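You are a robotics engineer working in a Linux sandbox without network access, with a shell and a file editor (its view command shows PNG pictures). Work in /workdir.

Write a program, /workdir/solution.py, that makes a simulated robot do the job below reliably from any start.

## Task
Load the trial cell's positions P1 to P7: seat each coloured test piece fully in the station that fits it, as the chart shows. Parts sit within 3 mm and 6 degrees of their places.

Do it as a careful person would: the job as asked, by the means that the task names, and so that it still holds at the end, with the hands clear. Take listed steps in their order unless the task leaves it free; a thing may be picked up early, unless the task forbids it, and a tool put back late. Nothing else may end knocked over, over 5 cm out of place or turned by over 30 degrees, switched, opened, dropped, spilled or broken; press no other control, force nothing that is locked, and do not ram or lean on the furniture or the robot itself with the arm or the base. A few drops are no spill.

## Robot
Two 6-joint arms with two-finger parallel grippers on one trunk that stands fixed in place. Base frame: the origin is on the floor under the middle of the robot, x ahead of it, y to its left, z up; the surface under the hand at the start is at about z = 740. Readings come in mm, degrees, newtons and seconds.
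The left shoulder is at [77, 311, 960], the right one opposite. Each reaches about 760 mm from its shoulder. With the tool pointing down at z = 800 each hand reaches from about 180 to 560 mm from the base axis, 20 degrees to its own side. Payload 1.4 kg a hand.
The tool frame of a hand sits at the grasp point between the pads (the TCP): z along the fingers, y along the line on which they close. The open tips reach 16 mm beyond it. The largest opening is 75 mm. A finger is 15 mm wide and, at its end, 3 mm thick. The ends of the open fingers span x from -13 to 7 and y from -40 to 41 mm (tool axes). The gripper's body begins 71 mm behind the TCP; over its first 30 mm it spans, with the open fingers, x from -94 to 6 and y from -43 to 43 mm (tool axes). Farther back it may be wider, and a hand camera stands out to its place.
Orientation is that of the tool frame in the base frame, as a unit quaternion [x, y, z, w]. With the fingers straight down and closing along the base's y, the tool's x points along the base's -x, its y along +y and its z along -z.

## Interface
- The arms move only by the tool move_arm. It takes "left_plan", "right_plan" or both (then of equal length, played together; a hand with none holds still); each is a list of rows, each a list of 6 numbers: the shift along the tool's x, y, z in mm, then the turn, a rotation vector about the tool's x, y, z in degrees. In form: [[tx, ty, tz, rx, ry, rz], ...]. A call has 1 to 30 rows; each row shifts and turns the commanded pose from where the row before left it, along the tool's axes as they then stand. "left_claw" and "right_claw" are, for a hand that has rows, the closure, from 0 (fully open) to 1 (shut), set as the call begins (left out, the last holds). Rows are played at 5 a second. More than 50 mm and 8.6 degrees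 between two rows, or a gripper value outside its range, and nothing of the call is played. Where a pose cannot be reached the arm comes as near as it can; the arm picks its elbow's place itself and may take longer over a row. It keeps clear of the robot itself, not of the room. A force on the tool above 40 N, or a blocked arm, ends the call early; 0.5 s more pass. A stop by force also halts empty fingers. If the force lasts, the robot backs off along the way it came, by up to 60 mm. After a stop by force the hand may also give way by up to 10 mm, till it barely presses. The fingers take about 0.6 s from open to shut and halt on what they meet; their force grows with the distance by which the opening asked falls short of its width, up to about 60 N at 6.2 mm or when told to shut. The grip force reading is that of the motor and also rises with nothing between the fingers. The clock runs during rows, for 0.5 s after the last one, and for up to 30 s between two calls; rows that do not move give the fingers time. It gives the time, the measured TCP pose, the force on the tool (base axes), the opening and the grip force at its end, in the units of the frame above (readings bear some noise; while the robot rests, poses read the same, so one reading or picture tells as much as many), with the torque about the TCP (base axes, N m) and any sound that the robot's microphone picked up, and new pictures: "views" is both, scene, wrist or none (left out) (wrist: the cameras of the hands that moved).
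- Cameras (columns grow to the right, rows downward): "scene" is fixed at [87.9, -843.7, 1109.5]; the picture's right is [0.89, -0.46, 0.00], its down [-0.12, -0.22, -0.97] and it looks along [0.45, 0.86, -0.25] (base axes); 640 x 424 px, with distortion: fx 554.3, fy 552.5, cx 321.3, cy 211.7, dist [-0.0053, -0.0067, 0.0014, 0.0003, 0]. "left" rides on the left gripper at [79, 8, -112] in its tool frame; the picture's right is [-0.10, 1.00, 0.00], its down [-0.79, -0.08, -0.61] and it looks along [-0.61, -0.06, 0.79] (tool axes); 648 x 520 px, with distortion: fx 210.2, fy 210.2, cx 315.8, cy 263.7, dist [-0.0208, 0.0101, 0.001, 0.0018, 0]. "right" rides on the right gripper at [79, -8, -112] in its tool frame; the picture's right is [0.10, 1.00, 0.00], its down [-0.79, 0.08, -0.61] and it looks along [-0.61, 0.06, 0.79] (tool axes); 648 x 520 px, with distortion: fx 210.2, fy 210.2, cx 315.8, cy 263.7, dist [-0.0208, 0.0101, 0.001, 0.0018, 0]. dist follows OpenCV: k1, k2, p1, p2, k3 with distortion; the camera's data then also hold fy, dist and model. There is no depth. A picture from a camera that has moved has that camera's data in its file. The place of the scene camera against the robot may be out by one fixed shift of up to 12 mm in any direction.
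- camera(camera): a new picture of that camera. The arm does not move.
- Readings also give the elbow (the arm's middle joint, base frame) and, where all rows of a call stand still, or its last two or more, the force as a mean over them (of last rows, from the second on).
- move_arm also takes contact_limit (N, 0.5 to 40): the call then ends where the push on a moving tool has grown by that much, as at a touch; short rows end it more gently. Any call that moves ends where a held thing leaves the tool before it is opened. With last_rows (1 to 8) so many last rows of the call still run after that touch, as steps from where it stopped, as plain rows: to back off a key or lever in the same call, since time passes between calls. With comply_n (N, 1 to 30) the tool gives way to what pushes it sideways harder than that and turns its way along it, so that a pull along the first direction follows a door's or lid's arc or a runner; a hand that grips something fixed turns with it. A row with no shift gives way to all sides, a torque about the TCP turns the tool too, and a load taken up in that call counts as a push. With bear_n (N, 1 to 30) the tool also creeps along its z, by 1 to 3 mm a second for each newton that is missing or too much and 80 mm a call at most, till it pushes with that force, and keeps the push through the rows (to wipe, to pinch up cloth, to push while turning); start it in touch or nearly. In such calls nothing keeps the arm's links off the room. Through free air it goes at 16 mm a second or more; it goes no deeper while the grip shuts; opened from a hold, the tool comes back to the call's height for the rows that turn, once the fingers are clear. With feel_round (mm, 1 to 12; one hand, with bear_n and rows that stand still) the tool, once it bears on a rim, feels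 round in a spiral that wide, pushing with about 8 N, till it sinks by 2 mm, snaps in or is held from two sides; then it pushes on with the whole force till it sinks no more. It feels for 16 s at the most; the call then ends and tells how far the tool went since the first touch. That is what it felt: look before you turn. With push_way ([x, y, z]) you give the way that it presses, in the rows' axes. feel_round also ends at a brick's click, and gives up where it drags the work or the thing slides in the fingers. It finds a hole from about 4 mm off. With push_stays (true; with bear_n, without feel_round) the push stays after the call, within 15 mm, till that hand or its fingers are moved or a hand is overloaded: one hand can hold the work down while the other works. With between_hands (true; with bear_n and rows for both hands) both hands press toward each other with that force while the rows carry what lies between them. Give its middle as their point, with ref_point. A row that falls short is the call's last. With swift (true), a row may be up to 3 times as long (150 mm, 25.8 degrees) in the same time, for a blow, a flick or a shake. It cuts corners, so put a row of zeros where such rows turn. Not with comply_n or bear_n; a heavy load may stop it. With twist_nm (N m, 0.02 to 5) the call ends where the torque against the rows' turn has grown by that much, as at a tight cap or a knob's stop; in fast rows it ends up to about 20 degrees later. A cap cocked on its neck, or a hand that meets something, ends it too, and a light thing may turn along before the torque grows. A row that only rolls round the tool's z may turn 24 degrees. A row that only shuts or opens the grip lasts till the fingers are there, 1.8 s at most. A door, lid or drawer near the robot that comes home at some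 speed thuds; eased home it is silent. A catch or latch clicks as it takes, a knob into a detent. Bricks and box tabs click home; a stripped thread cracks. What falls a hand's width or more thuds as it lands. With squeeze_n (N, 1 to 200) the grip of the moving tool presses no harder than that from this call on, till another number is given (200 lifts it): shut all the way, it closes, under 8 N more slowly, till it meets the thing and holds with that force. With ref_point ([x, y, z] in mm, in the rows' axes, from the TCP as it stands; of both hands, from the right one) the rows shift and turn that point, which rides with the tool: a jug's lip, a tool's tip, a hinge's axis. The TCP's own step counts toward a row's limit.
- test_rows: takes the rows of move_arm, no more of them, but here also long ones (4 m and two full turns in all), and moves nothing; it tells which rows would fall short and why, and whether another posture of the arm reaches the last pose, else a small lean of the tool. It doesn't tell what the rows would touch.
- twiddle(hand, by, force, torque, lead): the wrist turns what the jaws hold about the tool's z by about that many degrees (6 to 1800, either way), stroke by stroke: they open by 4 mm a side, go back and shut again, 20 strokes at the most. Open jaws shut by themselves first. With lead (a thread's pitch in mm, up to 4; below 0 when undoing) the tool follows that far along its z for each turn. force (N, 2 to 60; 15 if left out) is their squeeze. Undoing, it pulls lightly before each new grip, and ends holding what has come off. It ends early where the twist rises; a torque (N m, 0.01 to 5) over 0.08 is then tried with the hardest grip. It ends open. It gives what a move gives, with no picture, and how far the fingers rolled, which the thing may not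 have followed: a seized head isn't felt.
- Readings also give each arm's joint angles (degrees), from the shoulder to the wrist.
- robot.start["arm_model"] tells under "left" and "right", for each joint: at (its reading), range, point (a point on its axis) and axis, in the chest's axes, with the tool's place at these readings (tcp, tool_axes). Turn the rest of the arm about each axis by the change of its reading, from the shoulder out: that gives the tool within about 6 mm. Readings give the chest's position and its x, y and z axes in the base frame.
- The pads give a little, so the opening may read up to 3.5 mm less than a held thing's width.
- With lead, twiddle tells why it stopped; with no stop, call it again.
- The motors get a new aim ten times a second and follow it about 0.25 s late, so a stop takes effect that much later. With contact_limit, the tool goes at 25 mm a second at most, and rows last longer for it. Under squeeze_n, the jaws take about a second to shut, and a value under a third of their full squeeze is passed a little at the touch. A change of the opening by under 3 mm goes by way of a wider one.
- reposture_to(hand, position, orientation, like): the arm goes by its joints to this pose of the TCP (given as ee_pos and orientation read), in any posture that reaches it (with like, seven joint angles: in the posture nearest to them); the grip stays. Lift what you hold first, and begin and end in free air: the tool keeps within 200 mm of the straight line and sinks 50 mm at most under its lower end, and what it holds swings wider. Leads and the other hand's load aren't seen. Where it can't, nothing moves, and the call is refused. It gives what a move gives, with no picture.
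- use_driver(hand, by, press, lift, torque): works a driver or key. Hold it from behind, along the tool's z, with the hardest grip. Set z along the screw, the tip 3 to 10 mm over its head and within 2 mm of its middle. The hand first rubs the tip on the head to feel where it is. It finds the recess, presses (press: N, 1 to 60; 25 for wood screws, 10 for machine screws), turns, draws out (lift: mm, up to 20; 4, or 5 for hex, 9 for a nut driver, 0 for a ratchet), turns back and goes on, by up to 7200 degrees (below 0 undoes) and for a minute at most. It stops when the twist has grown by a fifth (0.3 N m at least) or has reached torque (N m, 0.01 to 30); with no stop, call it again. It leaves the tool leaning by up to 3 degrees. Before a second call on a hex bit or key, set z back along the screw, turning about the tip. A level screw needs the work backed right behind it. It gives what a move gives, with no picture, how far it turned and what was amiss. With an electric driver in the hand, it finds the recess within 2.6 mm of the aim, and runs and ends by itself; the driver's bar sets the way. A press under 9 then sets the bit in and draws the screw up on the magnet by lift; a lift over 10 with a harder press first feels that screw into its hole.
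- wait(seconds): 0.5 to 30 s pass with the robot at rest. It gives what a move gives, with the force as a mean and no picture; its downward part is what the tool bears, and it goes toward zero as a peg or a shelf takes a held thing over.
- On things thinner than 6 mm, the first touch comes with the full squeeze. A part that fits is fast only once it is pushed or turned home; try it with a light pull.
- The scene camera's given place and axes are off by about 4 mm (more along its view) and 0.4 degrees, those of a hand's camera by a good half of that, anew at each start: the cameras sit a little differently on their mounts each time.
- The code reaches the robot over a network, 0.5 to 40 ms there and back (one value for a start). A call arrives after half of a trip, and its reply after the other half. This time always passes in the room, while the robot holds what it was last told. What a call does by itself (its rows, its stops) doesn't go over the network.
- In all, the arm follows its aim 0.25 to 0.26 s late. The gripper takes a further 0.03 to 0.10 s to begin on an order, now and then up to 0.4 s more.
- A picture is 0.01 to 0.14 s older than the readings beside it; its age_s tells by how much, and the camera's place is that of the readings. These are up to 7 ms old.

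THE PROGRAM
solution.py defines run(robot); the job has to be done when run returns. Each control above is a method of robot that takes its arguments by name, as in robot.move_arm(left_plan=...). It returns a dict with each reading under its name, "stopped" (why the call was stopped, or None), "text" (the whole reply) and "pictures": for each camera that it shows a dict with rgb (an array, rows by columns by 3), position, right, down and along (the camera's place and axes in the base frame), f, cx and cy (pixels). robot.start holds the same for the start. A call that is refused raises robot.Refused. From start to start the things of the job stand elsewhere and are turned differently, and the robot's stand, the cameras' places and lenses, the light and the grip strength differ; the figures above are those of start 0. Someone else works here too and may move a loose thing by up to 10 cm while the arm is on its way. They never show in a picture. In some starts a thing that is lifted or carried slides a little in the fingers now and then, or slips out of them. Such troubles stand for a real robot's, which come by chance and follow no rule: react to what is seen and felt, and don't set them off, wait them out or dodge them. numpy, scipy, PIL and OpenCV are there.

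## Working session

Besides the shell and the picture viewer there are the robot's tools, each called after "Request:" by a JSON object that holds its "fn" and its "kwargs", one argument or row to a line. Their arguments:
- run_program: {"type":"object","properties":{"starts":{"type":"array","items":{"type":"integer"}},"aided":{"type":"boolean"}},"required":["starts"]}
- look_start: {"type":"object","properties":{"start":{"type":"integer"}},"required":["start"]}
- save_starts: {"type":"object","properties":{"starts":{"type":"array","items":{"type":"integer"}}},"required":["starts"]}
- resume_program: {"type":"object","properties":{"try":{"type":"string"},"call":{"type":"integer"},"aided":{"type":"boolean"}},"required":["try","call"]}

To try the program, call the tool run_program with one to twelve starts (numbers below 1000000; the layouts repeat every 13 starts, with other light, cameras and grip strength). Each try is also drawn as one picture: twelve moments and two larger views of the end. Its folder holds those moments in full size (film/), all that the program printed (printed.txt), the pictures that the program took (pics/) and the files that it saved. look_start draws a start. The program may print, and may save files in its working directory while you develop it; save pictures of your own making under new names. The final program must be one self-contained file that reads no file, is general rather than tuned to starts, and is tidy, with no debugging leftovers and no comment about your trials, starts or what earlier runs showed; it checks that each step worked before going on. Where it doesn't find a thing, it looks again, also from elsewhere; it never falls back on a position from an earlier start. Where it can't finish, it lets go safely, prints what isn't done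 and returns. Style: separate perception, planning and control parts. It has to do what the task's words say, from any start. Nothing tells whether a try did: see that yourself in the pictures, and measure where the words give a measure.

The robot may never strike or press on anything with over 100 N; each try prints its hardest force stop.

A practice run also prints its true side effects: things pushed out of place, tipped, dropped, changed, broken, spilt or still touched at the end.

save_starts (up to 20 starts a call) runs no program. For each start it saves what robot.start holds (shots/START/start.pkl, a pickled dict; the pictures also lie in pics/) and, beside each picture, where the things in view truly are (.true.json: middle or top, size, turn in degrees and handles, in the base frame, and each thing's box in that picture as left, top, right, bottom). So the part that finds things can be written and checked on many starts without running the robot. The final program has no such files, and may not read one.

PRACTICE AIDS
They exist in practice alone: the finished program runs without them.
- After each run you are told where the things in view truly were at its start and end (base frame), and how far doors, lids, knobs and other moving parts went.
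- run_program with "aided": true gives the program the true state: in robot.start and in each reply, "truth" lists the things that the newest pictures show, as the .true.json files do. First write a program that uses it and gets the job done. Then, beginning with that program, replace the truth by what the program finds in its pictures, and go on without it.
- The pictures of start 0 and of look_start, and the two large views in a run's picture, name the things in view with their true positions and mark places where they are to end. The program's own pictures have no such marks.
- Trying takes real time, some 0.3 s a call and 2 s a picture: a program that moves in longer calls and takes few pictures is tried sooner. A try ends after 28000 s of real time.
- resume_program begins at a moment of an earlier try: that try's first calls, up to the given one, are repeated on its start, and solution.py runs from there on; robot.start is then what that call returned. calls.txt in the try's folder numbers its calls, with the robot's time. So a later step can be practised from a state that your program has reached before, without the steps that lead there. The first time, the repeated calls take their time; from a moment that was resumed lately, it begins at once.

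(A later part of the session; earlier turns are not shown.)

```bash
cd /workdir; cat dev/exp2.py; for s in 5 7 9 12; do echo == $s; cat runs/013_start$s/log.txt; done
```

```text
import sys
sys.path.insert(0,'/workdir/dev')
import sol
from sol import *
def run(robot):
    sol.dbg('start',robot)
    rng=np.random.default_rng(int(abs(robot.start['left_ee_pos'][0])*10))
    for h in SIDES:
        arm=Arm(robot,h);s=SIDES[h]
        for k in range(14):
            while True:
                T=shift(rng.uniform(400,700),s*rng.uniform(230,370),rng.uniform(905,925))@spin(Z,rng.uniform(-35,35))@spin(Y,-rng.uniform(0,62))@TOOL_DOWN
                q=joints_for(h,T);q1=joints_for(h,moved(T,30*UP))
                if joint_room(q)>12 and joint_room(q1)>8: break
            arm.follow(np.linspace(arm.joints,q1,10))
            arm.follow(joints_for(h,moved(T,np.linspace(30,0,5)[:,None]*UP))+(arm.joints-q1)*np.linspace(1,0,5)[:,None],.5)
            G=moved(T,-12*UP);qe=joints_for(h,G)
            miss=lambda Q:vector_of(inv(shift(*G[:3,3]))@tool_at(h,Q)@inv(G)@shift(*G[:3,3]))
            lift=np.eye(6)[1]*12/with_slopes(miss,qe)[1][2,1]
            arm.settle(qe+lift)
            def plan():
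                dq=np.zeros(6)
                for _ in range(2):
                    m,J=with_slopes(miss,arm.joints+dq)
                    dq=least_squares(J,J@dq-m,[.2,.2,.2,2,2,2],[1e-6,30,1e-6,3,3,.7])
                m,J=with_slopes(miss,arm.joints+dq*[0,1,0,0,0,0]);m=m-J[:,1]*m[2]/J[2,1]
                return dq,m
            errs=[]
            for n in range(10):
                dq,m=plan();errs.append(norm(m[:2]))
                if norm(m[:2])<.45: break
                arm.tap(dq)
            arm.swing(dq[1]*1.25);z=miss(arm.joints)[2];m2=plan()[1]
            sol._out(h[0],q.round(0),'errs',np.array(errs),'rot',m[3:],'after',m2[:2],'z',round(z,1),arm.taps[:,3:].ravel())
        arm.follow(np.linspace(arm.joints,PARKED,10))
== 5
  14.2 l [ 0. 42. 77.  4. 83. -5.] errs [0.6 0.5 0.3] rot [0.1 0.1 0. ] after [0.4 0. ] z -0.2 [1.3 1.1 1.  1.6 0.8 1. ]
  28.2 l [ 10.  12. 104.  49.  97.  23.] errs [0.9 0.8 0.3] rot [ 0.4 -0.2 -0. ] after [-0.2  0.3] z -3.6 [1.4 1.1 1.  1.6 0.8 1. ]
  44.8 l [ -3.  51.  45.  58.  83. -15.] errs [0.8 0.5 0.5 0.8 0.4] rot [ 0.2  0.1 -0.1] after [ 0.9 -1.1] z -0.4 [1.1 0.9 1.  1.4 0.8 1. ]
  56.0 l [-6. 34. 73. 67. 90. -4.] errs [0.9 0.3] rot [ 0.2 -0.2 -0. ] after [ 0.1 -0.4] z -0.5 [1.1 0.9 1.  1.4 0.9 1. ]
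  68.8 l [  6.  43.  62.  54.  80. -25.] errs [2.4 1.8 1.2 0.4] rot [-0.6 -0.4 -0.1] after [ 0.3 -0. ] z 1.8 [1.1 0.7 1.  1.5 0.9 1. ]
  81.5 l [ -5.  33.  87.  15.  62. -25.] errs [0.6 1.5 0.9 0.1] rot [-0.4  0.3 -0.2] after [-0.  -0.1] z 0.1 [1.1 0.7 1.  1.5 0.9 1. ]
  94.2 l [-11.  -9. 139.   2.  82.  -7.] errs [0.7 0.2] rot [-0.1 -0.1 -0.1] after [-0.1  0.2] z -4.8 [1.1 0.9 1.  1.5 0.9 1. ]
 108.1 l [ 2. 33. 76. 55. 92.  8.] errs [2.5 0. ] rot [ 0.  -0.4  0.2] after [0.1 0.1] z -0.8 [1.1 0.9 1.  1.5 0.9 1. ]
 120.6 l [-8. 26. 89. 64. 90.  6.] errs [0.5 0.5 0.4] rot [-0.1 -0.2 -0. ] after [0.3 0.2] z -2.6 [1.1 1.  1.  1.7 0.9 1. ]
 132.1 l [  0.  27. 101.   2. 111.  17.] errs [0.8 0.3] rot [ 0.   0.3 -0. ] after [-0.  0.] z 0.6 [1.1 1.  1.  1.6 0.7 1. ]
 145.6 l [ 8. 50. 50. 68. 96. 26.] errs [1.9 0.4] rot [0.7 0.  0.1] after [ 0.5 -0.3] z 2.1 [1.1 1.  1.  1.5 0.7 1. ]
 160.6 l [ 2. 37. 88. -3. 78. -7.] errs [1.6 0.6 0.6 0.9 0.3] rot [0.5 0.2 0.8] after [0.4 0.2] z -0.1 [1.1 1.  1.  2.2 0.5 1. ]
 174.1 l [ -6.  10. 112.  34.  74. -31.] errs [1.8 0.7 0.3] rot [-0.3 -0.2 -0.2] after [0.4 0.5] z -3.6 [1.  1.2 1.  2.2 0.5 1. ]
 186.9 l [ 2. 46. 58. 53. 99. 21.] errs [1.4 0.4] rot [ 0.2 -0.2  0. ] after [ 0. -1.] z 3.7 [1.  1.2 1.  2.2 0.7 1. ]
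 209.0 r [ -1.  48.  53.  62.  78. -33.] errs [0.8 1.3 0.9 0.6 0.1] rot [-0.4  0.7 -0. ] after [0.1 0. ] z -4.2 [1.5 1.2 1.  0.4 1.  1. ]
 221.9 r [-12.   9. 110.  44.  75. -39.] errs [0.9 0.2] rot [-0.1 -0.3 -0. ] after [ 0.2 -0.2] z -6.6 [1.5 1.3 1.  0.4 1.  1. ]
 241.6 r [  3.  19. 107.   9. 109.  18.] errs [1.3 0.6 0.8 0.6 0.5 0.5 0.6 0.7 0.6 0.1] rot [-0.3  0.1 -0.2] after [-0.2 -0.4] z -2.9 [1.3 1.2 1.  1.4 1.2 1. ]
 256.7 r [-2. 38. 68. 50. 95. 12.] errs [0.7 0.9 0.8 0.5 0.4] rot [-0.2  0.1 -0. ] after [ 0.3 -0.4] z -1.7 [1.3 1.3 1.  1.2 1.1 1. ]
 271.1 r [  6.  -7. 139.  -6.  87.  -2.] errs [0.5 1.1 0.4] rot [ 0.4 -0.1  0.4] after [0.4 0.7] z -7.6 [1.1 1.  1.  1.3 1.1 1. ]
 285.0 r [  2. -13. 148. -12.  83.  -5.] errs [1.2 0.5 0.9 1.  0.2] rot [-0.1  0.3 -0.2] after [-0.  -0.5] z -6.0 [1.2 0.6 1.  1.3 1.  1. ]
 305.9 r [ -2.  13. 102.  49.  83. -21.] errs [1.5 1.4 1.5 0.7 1.1 0.9 0.6 0.6 1.  0.4] rot [-0.   0.4  0.1] after [0.1 0.6] z -7.2 [1.1 1.  1.  1.3 1.1 1. ]
 317.6 r [ 12.  21.  97.  29. 106.  23.] errs [0.8 0.2] rot [0.4 0.2 0. ] after [-0.1  0.8] z -7.6 [1.1 0.8 1.  1.3 1.1 1. ]
 328.7 r [  6.  17. 100.  41.  99.  20.] errs [0.7 0.4] rot [-0.  -0.1 -0. ] after [0.2 1.1] z -4.7 [1.1 0.8 1.  1.4 1.3 1. ]
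 340.1 r [  3.  39.  74.  26.  74. -18.] errs [0.5 0.3] rot [-0.2  0.2  0.1] after [-0.  -0.6] z -3.1 [1.1 0.8 1.  1.3 1.3 1. ]
 354.1 r [  3.  -4. 140.  -8.  85.  -4.] errs [1.1 0.6 0.2] rot [0.1 0.2 0.1] after [0.6 0.4] z -7.9 [1.1 0.7 1.  1.3 1.2 1. ]
 367.4 r [  7.   6. 130.  -9.  93.   2.] errs [1.7 1.1 0.5 0.6 0.4] rot [ 0.3 -0.4  0.5] after [0.1 0.6] z -4.8 [1.1 1.1 1.  1.3 1.2 1. ]
 379.2 r [ 12.   6. 124.   1.  98.   7.] errs [0.8 0.8 0.3] rot [ 0.2  0.1 -0.1] after [ 0.5 -0.2] z -6.6 [1.1 0.9 1.  1.7 1.1 1. ]
 391.8 r [ 15.  17. 116.  -0. 119.  23.] errs [1.5 0.5 0.5 0.4] rot [0.3 0.3 0.5] after [-0.  -0.5] z -6.2 [1.1 1.1 1.  1.8 1.1 1. ]
== 7
  16.3 l [ -8.   8. 128. -11.  71. -13.] errs [0.7 0.6 0.7 0.4] rot [ 0. -0. -0.] after [-0.2  0.7] z -4.7 [1.4 0.8 1.  1.3 0.7 1. ]
  31.6 l [-13.   7. 113.  32.  70. -33.] errs [0.5 0.5 0.5 0.8 0.3] rot [-0.  -0.1 -0. ] after [-0.4  0.4] z -4.4 [1.2 0.7 1.  1.5 1.  1. ]
  48.3 l [ -2.  57.  48.  28.  71. -17.] errs [1.4 1.6 0.8 0.8 0.7 0.3] rot [-0.3 -0.3 -0.3] after [1.  0.2] z 3.5 [1.1 0.8 1.  1.2 0.8 1. ]
  59.2 l [  3.  43.  59.  53.  77. -26.] errs [0.8 0.3] rot [ 0.  -0.1  0.1] after [-0.   0.6] z 1.0 [1.1 0.8 1.  1.2 1.  1. ]
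  72.5 l [  6.  37.  84.   8. 121.  23.] errs [1.7 0.9 0.3] rot [ 0.   0.2 -0. ] after [-0.3  0.4] z 1.0 [1.2 0.7 1.  1.  0.7 1. ]
  85.4 l [ -6.  37.  69.  51.  84. -15.] errs [0.6 0.2] rot [0.2 0.1 0.1] after [-0.2 -0.3] z -2.1 [1.2 0.7 1.  1.  0.7 1. ]
  97.2 l [-7. 33. 77. 54. 92.  5.] errs [0.7 0.5 0.1] rot [ 0.3 -0.   0.1] after [ 0.  -0.5] z -1.9 [1.2 0.7 1.  1.  0.9 1. ]
 109.3 l [-9. 38. 68. 62. 95. 21.] errs [1.9 0.6 0.2] rot [ 0.6  0.3 -0.1] after [0.2 0.4] z 0.7 [1.2 0.7 1.  1.  0.8 1. ]
 120.6 l [-3. 26. 92. 24. 90.  1.] errs [2.2 0.4] rot [-0.2 -0.2 -0.2] after [-0.4  0.2] z -2.2 [1.3 1.  1.  1.  0.8 1. ]
 134.0 l [  3.  36.  75.  42.  78. -22.] errs [0.6 1.  0.7 0.4] rot [-0.1  0.2  0. ] after [0.2 0.2] z -0.5 [1.3 1.  1.  1.1 0.7 1. ]
 145.5 l [-3. 20. 95. 41. 92.  4.] errs [0.6 0.3] rot [ 0.2 -0.2 -0.2] after [-0.  -1.2] z -3.6 [1.3 1.  1.  1.1 0.7 1. ]
 157.8 l [ 12.  -7. 137.   3.  94.   4.] errs [0.9 0.4] rot [-0.1 -0.1  0.2] after [-0.8 -0.6] z -6.5 [1.4 1.  1.  1.1 0.8 1. ]
 174.9 l [ 3. 44. 60. 69. 94. 29.] errs [1.1 0.7 0.5 0.9 0.1] rot [ 0.7 -0.3 -0.3] after [-0.  -0.2] z 0.2 [1.4 1.  1.  1.  1.1 1. ]
 189.2 l [ -3.  12. 109.  33.  76. -26.] errs [1.  0.5 0.3] rot [0.2 0.5 0.1] after [0.  0.8] z -4.3 [1.5 1.1 1.  1.  1.  1. ]
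 210.2 r [  3.  13. 124. -14.  86.  -3.] errs [2.7 2.1 0.9 1.3 0.3] rot [ 0.  -0.4 -0.1] after [-0.1 -0.6] z -3.9 [2.  0.8 1.  1.3 0.7 1. ]
 222.9 r [ -7.  22.  93.  40.  81. -18.] errs [0.6 0.3] rot [-0.1  0.1 -0. ] after [0.1 0.4] z -2.7 [2.  0.8 1.  1.3 0.9 1. ]
 236.6 r [  6.  34.  84.  18. 105.  15.] errs [1.  1.2 0.5 0.6 0.4] rot [0.3 0.3 0.2] after [-0.3 -0. ] z 3.3 [2.  0.8 1.  1.7 1.  1. ]
 250.6 r [  3.  14. 119.  -5.  73. -13.] errs [2.8 0.6 0.8 0.2] rot [-0.1 -0.2 -0. ] after [0.1 0.2] z -2.1 [1.8 1.  1.  1.8 1.1 1. ]
 262.4 r [  0.  -5. 145. -20.  79.  -6.] errs [0.9 0.2] rot [-0.3  0.2 -0.4] after [0.3 0.1] z -6.5 [1.8 1.  1.  1.8 0.7 1. ]
 274.8 r [ -7.   5. 118.  22.  76. -19.] errs [1.3 0.4] rot [-0.4  0.  -0.1] after [ 0.2 -0.7] z -6.1 [1.8 1.  1.  1.8 0.6 1. ]
 292.2 r [  7.  57.  46.  33. 108.  18.] errs [2.4 0.5 1.1 0.6 1.6 0.1] rot [0.5 0.1 0.4] after [ 0.4 -0.4] z -0.5 [1.8 0.7 1.  2.  0.8 1. ]
 307.8 r [ -2.   3. 121.  16. 100.  12.] errs [1.8 0.7 0.8 0.2] rot [-0.8  0.1 -0.3] after [-0.   0.4] z -6.9 [1.8 0.7 1.  2.  0.7 1. ]
 321.9 r [-12.  50.  58.  27.  58. -28.] errs [1.2 1.5 0.1] rot [0.3 0.  0.2] after [-0.1 -0.5] z -0.1 [1.4 1.  1.  1.9 0.7 1. ]
 340.0 r [ -4.  10. 122.  -4.  64. -20.] errs [2.9 0.7 0.5 0.5 0.5 0.5 1.3 0.4] rot [0.2 0.2 0.2] after [0.4 0.1] z -3.4 [1.2 1.2 1.  1.7 0.9 1. ]
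 350.5 r [ -4.  27. 101.  -2.  73. -12.] errs [0.8 0.3] rot [-0.3 -0.  -0.2] after [0.3 0.3] z -2.5 [1.2 1.2 1.  1.8 0.8 1. ]
 363.2 r [-6. 34. 83. 18. 89. -1.] errs [1.4 1.6 1.1 0. ] rot [-0.3  0.1 -0.2] after [0.  0.3] z 1.5 [1.2 1.2 1.  1.6 0.9 1. ]
 375.1 r [ -5.  23. 105.  -1.  76. -11.] errs [0.9 0.8 0.1] rot [ 0.4 -0.1  0.2] after [0.2 0.6] z -3.9 [1.1 1.2 1.  1.6 0.9 1. ]
 394.4 r [ -2.  35.  73.  54.  79. -32.] errs [1.3 0.7 0.7 0.9 0.6 0.9 1.3 1.  0.3] rot [ 0.3 -0.  -0.1] after [-0.1  0. ] z 1.2 [0.6 1.2 1.  2.  0.9 1. ]
== 9
  13.6 l [ -3. -14. 144.  -1.  89.  -0.] errs [0.2] rot [-0.1  0.2 -0. ] after [-0.4 -0.1] z -6.1 [1.3 1.1 1.  1.3 1.1 1. ]
  29.5 l [-11.  20. 107.  10.  60. -28.] errs [1.3 1.8 0.5 0.7 0.8 0.2] rot [ 0.  -0.1 -0.1] after [0.  0.3] z -4.7 [0.9 0.9 1.  1.6 0.9 1. ]
  47.8 l [  9.  19. 110.   3. 122.  26.] errs [0.5 0.7 1.1 0.9 1.2 0.5 1.3 0.4] rot [ 0.4 -0.1  0.5] after [0.4 0. ] z -3.1 [1.1 0.9 1.  1.4 1.3 1. ]
  58.8 l [ -5.  36.  80.  23. 103.  14.] errs [1.4 0.2] rot [ 0.  -0.2  0.2] after [-0.2 -0.7] z 1.5 [1.  0.9 1.  1.4 1.3 1. ]
  72.1 l [  3.   8. 133. -21.  86.  -2.] errs [0.6 1.1 0.4] rot [ 0.2 -0.2  0.3] after [0.4 0.6] z -7.2 [1.1 0.9 1.  1.4 1.2 1. ]
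  84.5 l [  5.   5. 118.  22.  75. -20.] errs [0.8 0.2] rot [-0.  -0.1  0. ] after [-0.1  0.3] z -6.2 [1.1 1.  1.  1.4 1.2 1. ]
  99.8 l [ -5.  27.  84.  49. 100.  25.] errs [0.9 0.6 0.7 0.6 0.4] rot [ 0.6 -0.   0.1] after [-0.4  1. ] z -4.2 [0.9 1.  1.  1.2 1.1 1. ]
 112.2 l [ -5.  52.  48.  47.  80. -15.] errs [0.6 0.1] rot [-0.1 -0.3  0.1] after [-0.3  0. ] z 2.0 [0.9 1.  1.  1.2 1.1 1. ]
 126.9 l [  8.   1. 123.  26. 104.  23.] errs [1.3 0.9 0.4] rot [ 0.3  0.4 -0. ] after [-0.4 -0.7] z -5.5 [1.  1.1 1.  1.  1.1 1. ]
 139.7 l [ 1. 36. 70. 57. 97. 22.] errs [1.5 0.4] rot [0.6 0.3 0. ] after [-0.4  0.2] z 0.9 [1.  1.1 1.  0.9 1.1 1. ]
 153.3 l [ -0.  45.  75.   7.  60. -20.] errs [0.5 0.5 0.7 0.4] rot [0.2 0.  0.1] after [-0.3 -0.4] z -0.4 [1.  1.3 1.  0.9 0.9 1. ]
 165.9 l [-8. 23. 91. 51. 90.  0.] errs [1.  0.4] rot [-0.4 -0.2 -0.1] after [ 0.3 -0.5] z -4.0 [1.  1.1 1.  0.9 0.9 1. ]
 176.2 l [ -5.  17. 108.  16.  66. -27.] errs [0.1] rot [ 0.1 -0.   0.1] after [-0.1  0.1] z -3.8 [1.  1.1 1.  0.9 0.9 1. ]
 188.8 l [  5.  18.  98.  46.  80. -27.] errs [0.7 0.9 0.3] rot [ 0.3 -0.   0.2] after [-0.1 -0.2] z -5.0 [1.  1.1 1.  0.9 0.9 1. ]
 208.3 r [  4.   5. 133. -20.  89.  -0.] errs [1.1 0.7 0.2] rot [-0.2  0.1 -0. ] after [-0.1  0.1] z -7.8 [1.7 1.1 1.  1.3 1.  1. ]
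 219.4 r [-15.  -6. 142.  -6.  56. -25.] errs [0.2] rot [-0.1  0.1 -0. ] after [ 0.1 -0.6] z -6.7 [1.7 1.1 1.  1.3 1.  1. ]
 236.5 r [-7. 45. 57. 64. 89. -5.] errs [2.8 1.  0.8 0.2] rot [0.4 0.2 0. ] after [0.3 0.5] z -2.0 [1.7 1.3 1.  1.4 1.  1. ]
 248.6 r [ -3.  21. 106.  10.  72. -18.] errs [1.5 0.3] rot [0.4 0.  0.1] after [-0.3  0.1] z -3.2 [1.7 1.1 1.  1.4 1.  1. ]
 263.6 r [ 12.   8. 111.  39. 111.  41.] errs [0.6 0.6 0.9 0.3] rot [0.6 0.  0. ] after [0.2 0.1] z -4.0 [1.5 0.9 1.  1.7 1.  1. ]
 278.5 r [ -9.  36.  81.  25.  72. -21.] errs [0.7 1.7 0.7 1.1 0.2] rot [-0.2  0.2 -0.3] after [-0.1  0.2] z 2.2 [1.6 1.1 1.  1.7 0.9 1. ]
 289.2 r [  4.  42.  62.  62.  85. -20.] errs [0.4] rot [ 0.1 -0.1  0. ] after [0.  0.5] z -0.2 [1.6 1.1 1.  1.7 0.9 1. ]
 302.2 r [ -0.   9. 121.   2.  96.   5.] errs [0.7 0.4] rot [-0.   0.2  0.1] after [0.2 0.6] z -3.8 [1.6 1.1 1.  1.6 1.1 1. ]
 315.0 r [ 12.  20. 103.  17. 105.  18.] errs [1.9 0.7 0.5 0.3] rot [ 0.1 -0.2 -0.1] after [0.2 0.2] z -3.2 [1.4 1.  1.  1.9 1.5 1. ]
 328.3 r [  0.  -2. 139.  -9.  71. -14.] errs [1.3 0.5 0.2] rot [-0.3 -0.1 -0.6] after [ 0.2 -0.2] z -5.0 [1.4 1.1 1.  2.  1.2 1. ]
 342.9 r [-4. 48. 51. 64. 89. -4.] errs [0.9 0.3] rot [-0.  -0.2  0.1] after [-0.2  0.1] z 1.4 [1.4 1.1 1.  2.  1.2 1. ]
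 354.0 r [ -6.  20.  98.  34. 100.  18.] errs [0.3] rot [0.1 0.1 0.1] after [0.2 1. ] z -2.0 [1.4 1.1 1.  2.  1.2 1. ]
 366.9 r [-11.  26. 105.  -0.  55. -27.] errs [1.7 0.7 0. ] rot [ 0.1 -0.3  0. ] after [ 0.2 -0. ] z -3.3 [1.5 1.  1.  2.  1.3 1. ]
 383.6 r [ -4.  50.  46.  69.  87. -10.] errs [0.8 1.7 0.7 0.1] rot [ 0.5 -0.3  0. ] after [ 0.7 -0.1] z -7.4 [1.5 1.2 1.  2.2 1.3 1. ]
== 12
  15.5 l [ -5.   4. 129.  -4.  89.  -1.] errs [2.  0.6 0.1] rot [-0.  -0.2 -0. ] after [-0.3 -0. ] z -7.0 [1.4 1.1 1.  1.3 1.1 1. ]
  32.5 l [  8.  16. 109.  10. 111.  20.] errs [0.9 0.7 0.5 0.5 0.8 1.  0.7 0.2] rot [-0.   0.4 -0.1] after [-0.3 -0.2] z -4.6 [1.1 1.  1.  1.8 1.1 1. ]
  47.8 l [ 7. 35. 73. 58. 99. 32.] errs [1.3 1.2 0.5 0.9 0.4] rot [ 0.5 -0.3  0.1] after [0.3 0.5] z -0.7 [0.9 0.7 1.  1.8 0.7 1. ]
  59.0 l [-3. 24. 87. 62. 91. 13.] errs [0.9 0.3] rot [ 0.2 -0.3 -0.1] after [-0.   0.9] z -3.1 [0.9 0.9 1.  1.8 0.7 1. ]
  71.2 l [ -6.  26.  89.  62.  89. -13.] errs [0.7 0.6 0.4] rot [ 0.  -0.2  0. ] after [ 0.2 -0.2] z -3.5 [0.8 0.9 1.  1.6 0.7 1. ]
  80.8 l [ -3.  22.  94.  47.  83. -22.] errs [0.1] rot [ 0.1 -0.1 -0. ] after [-0.1  0.5] z -4.3 [0.8 0.9 1.  1.6 0.7 1. ]
  91.6 l [-6. 28. 98. -0. 88. -2.] errs [0.5 0.4] rot [-0.1  0.2 -0.1] after [-0.2  0.4] z -1.7 [0.8 0.9 1.  1.7 0.7 1. ]
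 103.9 l [-1. 49. 54. 42. 93.  4.] errs [0.6 0.4] rot [0.  0.  0.1] after [-0.2 -0. ] z -0.1 [0.9 0.9 1.  1.7 0.8 1. ]
 119.2 l [ -4.  -7. 143. -12.  82.  -5.] errs [0.5 0.6 0.1] rot [-0.1  0.2 -0. ] after [-0.1  0.6] z -6.7 [0.9 1.2 1.  1.6 0.8 1. ]
 133.0 l [-8. 33. 76. 67. 90.  2.] errs [0.4] rot [ 0.2 -0.2  0.1] after [-0.1  0.1] z -4.3 [0.9 1.2 1.  1.6 0.8 1. ]
 144.0 l [ -6.  27.  88.  39.  81. -18.] errs [0.7 0.1] rot [-0.1 -0.  -0.1] after [-0.3  0.7] z -6.4 [1.  1.2 1.  1.6 0.8 1. ]
 153.6 l [-2. 28. 92. 20. 96.  7.] errs [0.4] rot [-0.1  0.  -0. ] after [ 0.1 -0.8] z -3.1 [1.  1.2 1.  1.6 0.8 1. ]
 166.8 l [-7. 26. 86. 61. 93. 26.] errs [1.1 0.6 0.4] rot [ 0.5  0.1 -0.1] after [ 0.1 -0.3] z -4.6 [0.9 1.2 1.  1.7 0.7 1. ]
 180.8 l [  0.  38.  69.  53.  78. -31.] errs [1.2 0.7 0.9 0.4] rot [-0.1 -0.2  0.1] after [ 0.3 -0.1] z -0.1 [1.1 1.  1.  1.7 0.7 1. ]
 197.5 r [-4. 40. 77. 16. 89. -1.] errs [0.7 0.3] rot [ 0.1  0.3 -0.1] after [ 0.  -0.4] z 1.3 [1.3 1.1 1.  1.2 1.1 1. ]
 210.5 r [-0. 19. 99. 45. 95. 15.] errs [1.3 0.5 0.4] rot [ 0.2  0.3 -0.1] after [-0.5  0. ] z -4.2 [1.3 1.1 1.  1.2 1.1 1. ]
 225.4 r [ -8.  -1. 125.  24.  80. -16.] errs [0.5 1.1 0.7 0.6 0.4] rot [0.1 0.2 0.1] after [-0.4  0.7] z -5.7 [1.  1.  1.  1.4 1.1 1. ]
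 237.1 r [  4.  39.  88.  -7. 102.   7.] errs [1.4 0.1] rot [0.3 0.2 0.4] after [0.2 0.2] z -1.8 [1.  0.9 1.  1.4 1.1 1. ]
 251.1 r [-20.  12. 121.   2.  49. -33.] errs [1.3 0.6 0.2] rot [ 0.1  0.3 -0.1] after [0.1 0. ] z -6.7 [0.9 1.1 1.  1.1 1.1 1. ]
 268.1 r [-6. 45. 58. 70. 90.  4.] errs [1.7 1.4 1.  0.8 0.1] rot [0.1 0.1 0.1] after [0.2 0.2] z -1.7 [1.3 1.3 1.  0.7 1.1 1. ]
 279.8 r [ -3.  30.  91.  17.  67. -24.] errs [1.4 0.3] rot [ 0.5 -0.   0.4] after [0.2 0.8] z 0.6 [1.2 1.  1.  0.7 1.1 1. ]
 294.4 r [ -4.  44.  58.  67.  87. -16.] errs [0.9 0.6 0.6 0.4] rot [0.1 0.  0.1] after [-0.4  0.1] z -4.9 [1.2 1.1 1.  1.  1.1 1. ]
 310.1 r [  9.  16. 102.  45. 105.  41.] errs [0.8 1.3 0.9 0.6 0.3] rot [ 0.6 -0.2  0.1] after [-0.3  0.7] z -4.9 [1.1 0.9 1.  1.3 1.3 1. ]
 323.4 r [ -4.  22.  94.  57.  86. -32.] errs [1.4 0.4] rot [-0.   0.3  0. ] after [-0.4  0. ] z -4.4 [1.1 0.9 1.  1.2 1.3 1. ]
 336.6 r [-10.  16. 123. -16.  62. -17.] errs [0.7 1.3 0.1] rot [-0.3  0.5 -0.4] after [ 0.3 -0.1] z -4.8 [1.1 0.9 1.  1.5 1.1 1. ]
 349.0 r [  6.  47.  68.  12. 104.  10.] errs [0.6 0.3] rot [0.1 0.1 0.2] after [0.4 0.1] z -1.5 [1.1 0.9 1.  1.6 1.1 1. ]
 359.5 r [ 11.  44.  69.  27. 113.  25.] errs [0.8 0.3] rot [ 0.   0.1 -0. ] after [-0.   0.6] z 1.3 [1.1 0.9 1.  1.6 1.1 1. ]
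 373.1 r [  8.   3. 121.  27.  92.   4.] errs [1.4 0.8 0.2] rot [-0.2 -0.5  0. ] after [-0.5  0.4] z -5.1 [0.8 0.9 1.  1.5 1.3 1. ]
```

```bash
cd /workdir; cat src/20_models.py
```

```text
# ========================================================================================== models

CREASE, CONTOUR, BRIGHT_INSIDE, BRIGHT_LINE = range(4)


class Shape:
    """The solids of an object and the edges by which a camera can find it."""

    def __init__(self, rounding=0., spacing=3.):
        self.rounding, self.spacing = rounding, spacing
        self.solids, self.segments = [], []

    def lines(self, starts, ends, face=UP, other_face=UP, kind=CREASE):
        """Edges between two faces with the given outward normals."""
        count = len(starts)
        faces = [np.broadcast_to(normal, (count, 3)) for normal in (face, other_face)]
        self.segments.append(np.column_stack([starts, ends, *faces, np.broadcast_to(kind, count)]))
        return self

    def marking(self, outline, z, pose=EYE, kind=CREASE):
        """A closed line on a flat face: a label or the rim of a hole."""
        points = carry(pose, at_height(outline, z))
        return self.lines(points, np.roll(points, -1, 0), pose[:3, Z], pose[:3, Z], kind)

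    def prism(self, outline, bottom, top, pose=EYE, rims=(CREASE, CREASE), sides=True):
        low, high = (carry(pose, at_height(outline, z)) for z in (bottom, top))
        self.solids.append(Solid(np.vstack([low, high])))
        faces = unit(np.cross(np.roll(low, -1, 0) - low, high - low))
        for points, cap, kind in zip((low, high), (-pose[:3, Z], pose[:3, Z]), rims):
            if kind is not None:
                self.lines(points, np.roll(points, -1, 0), faces, cap, kind)
        if sides:
            before = np.roll(faces, 1, 0)
            self.lines(low, high, faces, before, np.where(dot(faces, before) > .75, CONTOUR, CREASE))
        return self

    @cached_property
    def corners(self):
        return np.vstack([solid.corners for solid in self.solids])

    @cached_property
    def samples(self):
        """Points along all edges, with their directions, their two faces and their kinds."""
        segments = np.vstack(self.segments)
        lengths = norm(segments[:, 3:6] - segments[:, :3], axis=1)
        counts = np.maximum(1, np.round(lengths / self.spacing)).astype(int)
        part = np.concatenate([(np.arange(count) + .5) / count for count in counts])
        rows = np.repeat(segments, counts, 0)
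        along = rows[:, 3:6] - rows[:, :3]
        return rows[:, :3] + part[:, None] * along, unit(along), rows[:, 6:9], rows[:, 9:12], rows[:, 12]

    def edges_seen_from(self, eye):
        """Visible edge points, their directions and kinds, and whether they bound the object."""
        points, _, face, other, kinds = self.samples
        sight = unit(eye - points)
        a, b = dot(sight, face), dot(sight, other)
        seen = np.flatnonzero(np.where(kinds == CONTOUR, a * b < 0, np.maximum(a, b) > .08))
        lifted = points[seen] + .3 * unit(face + other)[seen]
        for solid in self.solids:
            free = ~solid.hides(eye, lifted)
            seen, lifted = seen[free], lifted[free]
        points, along, face, other, kinds = (part[seen] for part in self.samples)
        outer = (a * b < 0)[seen]
        sideways = unit(np.cross(along, sight[seen]))
        flip = np.where(outer & (dot(sideways, face + other) < 0), -1, 1)[:, None]
        bulge = np.where(outer[:, None], sideways * flip, unit(face + other))
        core = (face + other) / (1 + dot(face, other))[:, None]
        return points + self.rounding * (bulge - core), along * flip, kinds, outer


# ---- the cell

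TABLE_LEVEL, TABLE_X, TABLE_Y = -12., (-350., 460.), (-650., 650.)
PLATE_X, PLATE_Y = (-70.6, 165.), (-224., 224.)
PLATE_ABOVE_FLOOR = 752.
BACK_ROW, PITCH = 96.2, 55.
RAIL_FRONT, RAIL_BACK, RAIL_SIDE, RAIL_TOP = 83.1, 158.2, 214., 93.2
STATIONS = [
    shift(.2, 165, 25.2),
    shift(96.2, 110, 75) @ spin(Z, 30),
    shift(.2, 55, 22.9),
    shift(86.6, 0, 89.6) @ spin(Y, -22) @ spin(Z, 90),
    shift(.2, -55, 27.3) @ spin(Z, -70),
    shift(96.1, -103.9, 62.3) @ spin(X, -15) @ spin(Z, -90),
    shift(.2, -165, 27.6) @ spin(Z, 50),
]
PLATE_HUE, RAIL_HUE = 228, 48


def add_plate(shape):
    for k in range(7):
        y, back = (3 - k) * PITCH, k % 2
        shape.marking(rectangle(18.3, 28.3) + [50.3 if back else -52.75, y], 0, kind=BRIGHT_INSIDE)
        if k < 6:
            here, there = np.array([[[BACK_ROW * back, y, 0]], [[BACK_ROW * (1 - back), y - PITCH, 0]]])
            shape.lines(.75 * here + .25 * there, .25 * here + .75 * there, kind=BRIGHT_LINE)
        if back:
            foot = shift(BACK_ROW, y)
            shape.prism(circle(20), 0, 4.1, foot, (None, CREASE), sides=False)
            shape.prism(circle(12.9), 4.1, STATIONS[k][Z, 3] - 26, foot, (None, None))
    border = at_height([[75, PLATE_Y[1]], [PLATE_X[0], PLATE_Y[1]], [PLATE_X[0], PLATE_Y[0]],
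                        [75, PLATE_Y[0]]], 0)
    shape.lines(border[:-1], border[1:])


def add_stations(shape):
    cup, square, pin, hexagon, forks, slot, twin_pins = STATIONS
    socket, stub, bare = (CONTOUR, CREASE), (None, CREASE), (None, None)
    shape.prism(circle(25.8), -25, 0, cup, stub).marking(circle(18.8), 0, cup)
    shape.prism(rectangle(45.7, 45.7, 3), -24.6, 0, square, socket).marking(rectangle(29.3, 29.3), 0, square)
    shape.prism(circle(24.8), -6.9, 0, pin, socket)
    shape.prism(circle(9.5, 24), 0, 30.6, pin, bare).marking(circle(7.9, 12), 32.6, pin)
    shape.prism(circle(30.8), -25.7, 0, hexagon, socket).marking(circle(16.9, 6), 0, hexagon)
    for screw in circle(24, 6):
        shape.marking(circle(3, 6) + screw, .5, hexagon)
    shape.prism(rectangle(68, 38.9, 3), -27.3, -21.1, forks, stub, sides=False)
    shape.prism(rectangle(59.7, 31.5, 3), -23.1, 0, slot, socket).marking(rectangle(45.8, 18), 0, slot)
    shape.prism(rectangle(71.9, 35.7, 5), -7.3, 0, twin_pins, socket, sides=False)
    for end in (-1, 1):
        shape.prism(rectangle(9.6, 15.2) + [24 * end, 0], -21.1, 0, forks, stub, sides=False)
        for prong in (-11.2, 11.2):
            shape.prism(rectangle(9.6, 7.2) + [24 * end, prong], -21.1, 13.9, forks, (None, CONTOUR))
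        shape.prism(circle(4.8, 16) + [19 * end, 0], 0, 17.1, twin_pins, bare)
        shape.marking(circle(4.1, 8) + [19 * end, 0], 18.6, twin_pins)


def add_rail(shape):
    bar = dict(bottom=RAIL_TOP - 5.7, top=RAIL_TOP - 1, rims=(CONTOUR, CONTOUR), sides=False)
    posts = [(RAIL_BACK, 0)] + [(x, y) for x in (RAIL_FRONT, RAIL_BACK) for y in (-RAIL_SIDE, RAIL_SIDE)]
    for post in posts:
        shape.prism(rectangle(11.3, 11.3) + post, 0, RAIL_TOP, rims=(None, CONTOUR))
    shape.prism(rectangle(4.7, 2 * RAIL_SIDE) + [RAIL_BACK, 0], **bar)
    for y in (-RAIL_SIDE, RAIL_SIDE):
        shape.prism(rectangle(RAIL_BACK - RAIL_FRONT, 4.7) + [(RAIL_FRONT + RAIL_BACK) / 2, y], **bar)
    return shape


def rail_walls(bottom, top):
    sides = [block((RAIL_FRONT - 6, RAIL_BACK + 6), (y - 6, y + 6), (bottom, top))
             for y in (-RAIL_SIDE, RAIL_SIDE)]
    return sides + [block((RAIL_BACK - 6, RAIL_BACK + 6), (-RAIL_SIDE, RAIL_SIDE), (bottom, top))]


CELL = Shape()
add_plate(CELL)
add_stations(CELL)
PLATE = block(PLATE_X, PLATE_Y, (TABLE_LEVEL, 0))
CHART_ZONE = Solid(np.array([[x, y, z] for y in (-380., 380.)
                             for x, z in ((205, TABLE_LEVEL), (310, 290), (460, 290), (460, TABLE_LEVEL))]))
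FIXED_OBSTACLES = [*CELL.solids, *rail_walls(0, RAIL_TOP), PLATE, CHART_ZONE]
add_rail(CELL)
RAIL_FRAME = add_rail(Shape()).solids + rail_walls(0, 7)


# ---- the pieces

@dataclass
class Pinch:
    """A way to take a piece between the jaws."""
    heading: float          # of the line on which the jaws close
    width: float
    cost: float = 0.
    room: float = 24.       # how much wider than the piece the jaws open

    @property
    def opening(self):
        return self.width + self.room


@dataclass(eq=False)
class Piece:
    """A test piece. Its frame is at its middle, with z up as it sits in its station."""
    name: str
    hue: float | None       # None for white
    shape: Shape
    symmetries: np.ndarray  # turns that leave the piece looking the same
    rests: np.ndarray       # turns under which it lies still on a table; the first is upright
    pinches: list
    grip_heights: tuple     # heights of the grasp point over its middle, the best first
    seat: np.ndarray        # its pose when it is fully seated
    stroke: float           # the way from the mouth of the station down to the seat
    yaws: np.ndarray = field(init=False)

    def __post_init__(self):
        upright = (self.symmetries[:, Z, Z] > .99).sum()
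        self.yaws = np.arange(0, 360 / upright, 15.)


def turns_about(axis, count, flip_axis):
    turns = spin(axis, np.arange(count) * 360 / count)
    return np.vstack([turns, turns @ spin(flip_axis, 180)])


def peg(outline, height, holes=()):
    shape = Shape(rounding=1.5, spacing=2.).prism(outline, -height / 2, height / 2)
    for hole in holes:
        shape.marking(hole, height / 2).marking(hole, height / 2, spin(X, 180))
    return shape


def shaft_shape():
    shape = Shape(rounding=1., spacing=2.).prism(circle(16.2, 8, 22.5), -17, 17, spin(Y, 90))
    for end in (-90, 90):
        shape.prism(circle(7, 16), 17, 36, spin(Y, end), (None, CREASE))
    return shape


def across_corners(diagonal, width, skews):
    """Makeshift pinches on two opposite corners, for a piece whose faces cannot be reached."""
    return [Pinch(diagonal + skew, width * np.cos(np.radians(skew)), 5 + abs(skew) / 5, 12.) for skew in skews]


STANDING_OR_LYING = spin(X, [0, 90])
ON_ANY_FACE = np.array([EYE, spin(X, 90), spin(Y, 90)])
PIECES = [
    Piece("red slug", 2, peg(circle(17), 54), turns_about(Z, 24, X), STANDING_OR_LYING,
          [Pinch(90, 34)], (17, 22), STATIONS[0] @ shift(z=27 - 20), 20),
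    Piece("blue block", 218, peg(rectangle(28, 28), 54), turns_about(Z, 4, X), STANDING_OR_LYING,
          [Pinch(90, 28), *across_corners(45, 38.5, (0, -15, 15))], (17, 22), STATIONS[1] @ shift(z=27 - 20), 20),
    Piece("green bush", 135, peg(circle(17), 44, [circle(10.5)]), turns_about(Z, 24, X), STANDING_OR_LYING,
          [Pinch(90, 34)], (8, 15), STATIONS[2] @ shift(z=22), 32.6),
    Piece("yellow plug", 45, peg(circle(15, 6), 56), turns_about(Z, 6, X), STANDING_OR_LYING,
          [Pinch(90, 26), *across_corners(0, 29.5, (0,))], (18, 23), STATIONS[3] @ shift(z=28 - 20), 20),
    Piece("orange shaft", 21, shaft_shape(), turns_about(X, 8, Z), EYE[None],
          [Pinch(90, 30)], (5, 9), STATIONS[4] @ shift(z=7), 13.9),
    Piece("purple key", 273, peg(rectangle(44, 16), 48), turns_about(Z, 2, X), ON_ANY_FACE,
          [Pinch(90, 16), Pinch(0, 44, .3), *across_corners(20, 46, (0, 15)), *across_corners(-20, 46, (0, -15))],
          (15, 20), STATIONS[5] @ shift(z=24 - 20), 20),
    Piece("white link", None, peg(rectangle(64, 24, 5), 22, [circle(6, 16) + [x, 0] for x in (-19, 19)]),
          turns_about(Z, 2, X), STANDING_OR_LYING, [Pinch(90, 24), Pinch(0, 64, 9, 11.)], (10, 13),
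          STATIONS[6] @ shift(z=11), 18.6),
]


# ---- the robot; its hand is given in the tool frame

FULL_OPENING = 75.
FINGER_FRONT, FINGER_TIP = 6., 16.
FINGER_LEVELS = np.array([14., 8., 0., -8., -20., -35., -50., -60.])
FINGER_THICKNESS = np.array([3.3, 4.3, 5.8, 7., 11.4, 17.9, 23.8, 23.7])
FINGER_BACK = np.array([-5.3, -11., -17.9, -23., -30.3, -40.9])
FINGER_PROFILE = np.array([(6, 16), (-5, 16), (-20, -2), (-40, -26), (-60, -42), (-92, -52), (-92, -63),
                           (6, -63)], float)
BODY_PROFILE = np.array([(6, -60), (-94, -60), (-94, -101), (6, -101)], float)
CAMERA_PROFILE = np.array([(6, -115), (62, -113), (74, -98), (98, -118), (86, -132)], float)
HAND_BODY = [block((-94, 8), (-66, 66), (-101, -60)), block((-75, -13), (-31, 31), (-200, -101))]


def finger_thickness(z):
    return np.interp(-z, -FINGER_LEVELS, FINGER_THICKNESS)


def finger_shape(opening):
    """The outline of the two fingers as the hand's own camera sees it."""
    shape, facing = Shape(spacing=2.), unit(np.array([1., 0., -.5]))
    front = np.full(len(FINGER_LEVELS), FINGER_FRONT)
    for side in (-1, 1):
        ridge = np.c_[front, side * (opening / 2 + FINGER_THICKNESS), FINGER_LEVELS]
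        back = np.c_[FINGER_BACK, np.full(6, side * opening / 2), FINGER_LEVELS[:6]]
        tip = np.array([[FINGER_FRONT, side * (opening / 2 + y), FINGER_TIP] for y in (.5, 2)])
        for line in (ridge, back, tip):
            shape.lines(line[:-1], line[1:], facing, facing)
    return shape


def hand_solids(opening):
    """What hides things from the hand's camera, drawn a little too large."""
    profile = FINGER_PROFILE[[0, 1, 2, 3, 6, 7]] + [1, 1.5]
    fingers = [Solid(np.array([[x, side * (opening / 2 + y), z] for x, z in profile
                               for y in (1, finger_thickness(z) + 1.5)])) for side in (-1, 1)]
    return fingers + HAND_BODY


def points_round(profile, spacing):
    edges = zip(profile, np.roll(profile, -1, 0))
    return np.vstack([np.linspace(a, b, int(norm(b - a) / spacing) + 1, endpoint=False) for a, b in edges])


FINGER_RIM, BODY_RIM, CAMERA_RIM = (points_round(profile, spacing) for profile, spacing in
                                    ((FINGER_PROFILE, 8), (BODY_PROFILE, 15), (CAMERA_PROFILE, 12)))


def hand_points(hand, opening):
    """Points on the skin of the gripper and its camera."""
    depth = finger_thickness(FINGER_RIM[:, 1])
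    layers = [(FINGER_RIM, side * (opening / 2 + y)) for side in (-1, 1) for y in (0, depth)]
    layers += [(BODY_RIM, y) for y in np.linspace(-43, 43, 6)]
    layers += [(CAMERA_RIM, 8 * SIDES[hand] + y) for y in (-14, 0, 14)]
    return np.vstack([np.insert(rim, 1, y, axis=1) for rim, y in layers])


def around(points, size):
    """The solid that wraps cubes of this half size at the points."""
    return Solid((np.asarray(points)[:, None] + block(*[(-size, size)] * 3).corners).reshape(-1, 3))


STAND = [block((-85, 160), (-432, 432), (808, 868)), block((-40, 40), (-40, 40), (868, 1600)),
         *(block((10, 110), (y - 50, y + 50), (868, 1020)) for y in (-300, 300))]


def arm_solids(hand, joints):
    """Rough base-frame bodies of an arm: upper arm, forearm, wrist, gripper and camera."""
    elbow, bend, wrist, tool = arm_frames(hand, joints)
    knuckle = carry(elbow, np.array([[0., 0., 0.], [0., 0., FOREARM_RISE]]))
    motors = carry(wrist, np.array([[0., 0., 0.], [0., 0., 65.], [70., 0., 0.]]))
    gripper = [[x, y, z] for y in (-50, 50) for x, z in FINGER_PROFILE[[0, 1, 5]]]
    gripper = np.vstack([gripper, HAND_BODY[0].corners])
    camera = np.vstack([np.insert(CAMERA_PROFILE, 1, y, axis=1) for y in (-22, 22)])
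    return [around([shoulder_of(hand), elbow[:3, 3]], 38), around([*knuckle, bend[:3, 3]], 38),
            around([bend[:3, 3], *motors], 34), Solid(carry(tool, gripper)), Solid(carry(tool, camera))]
```

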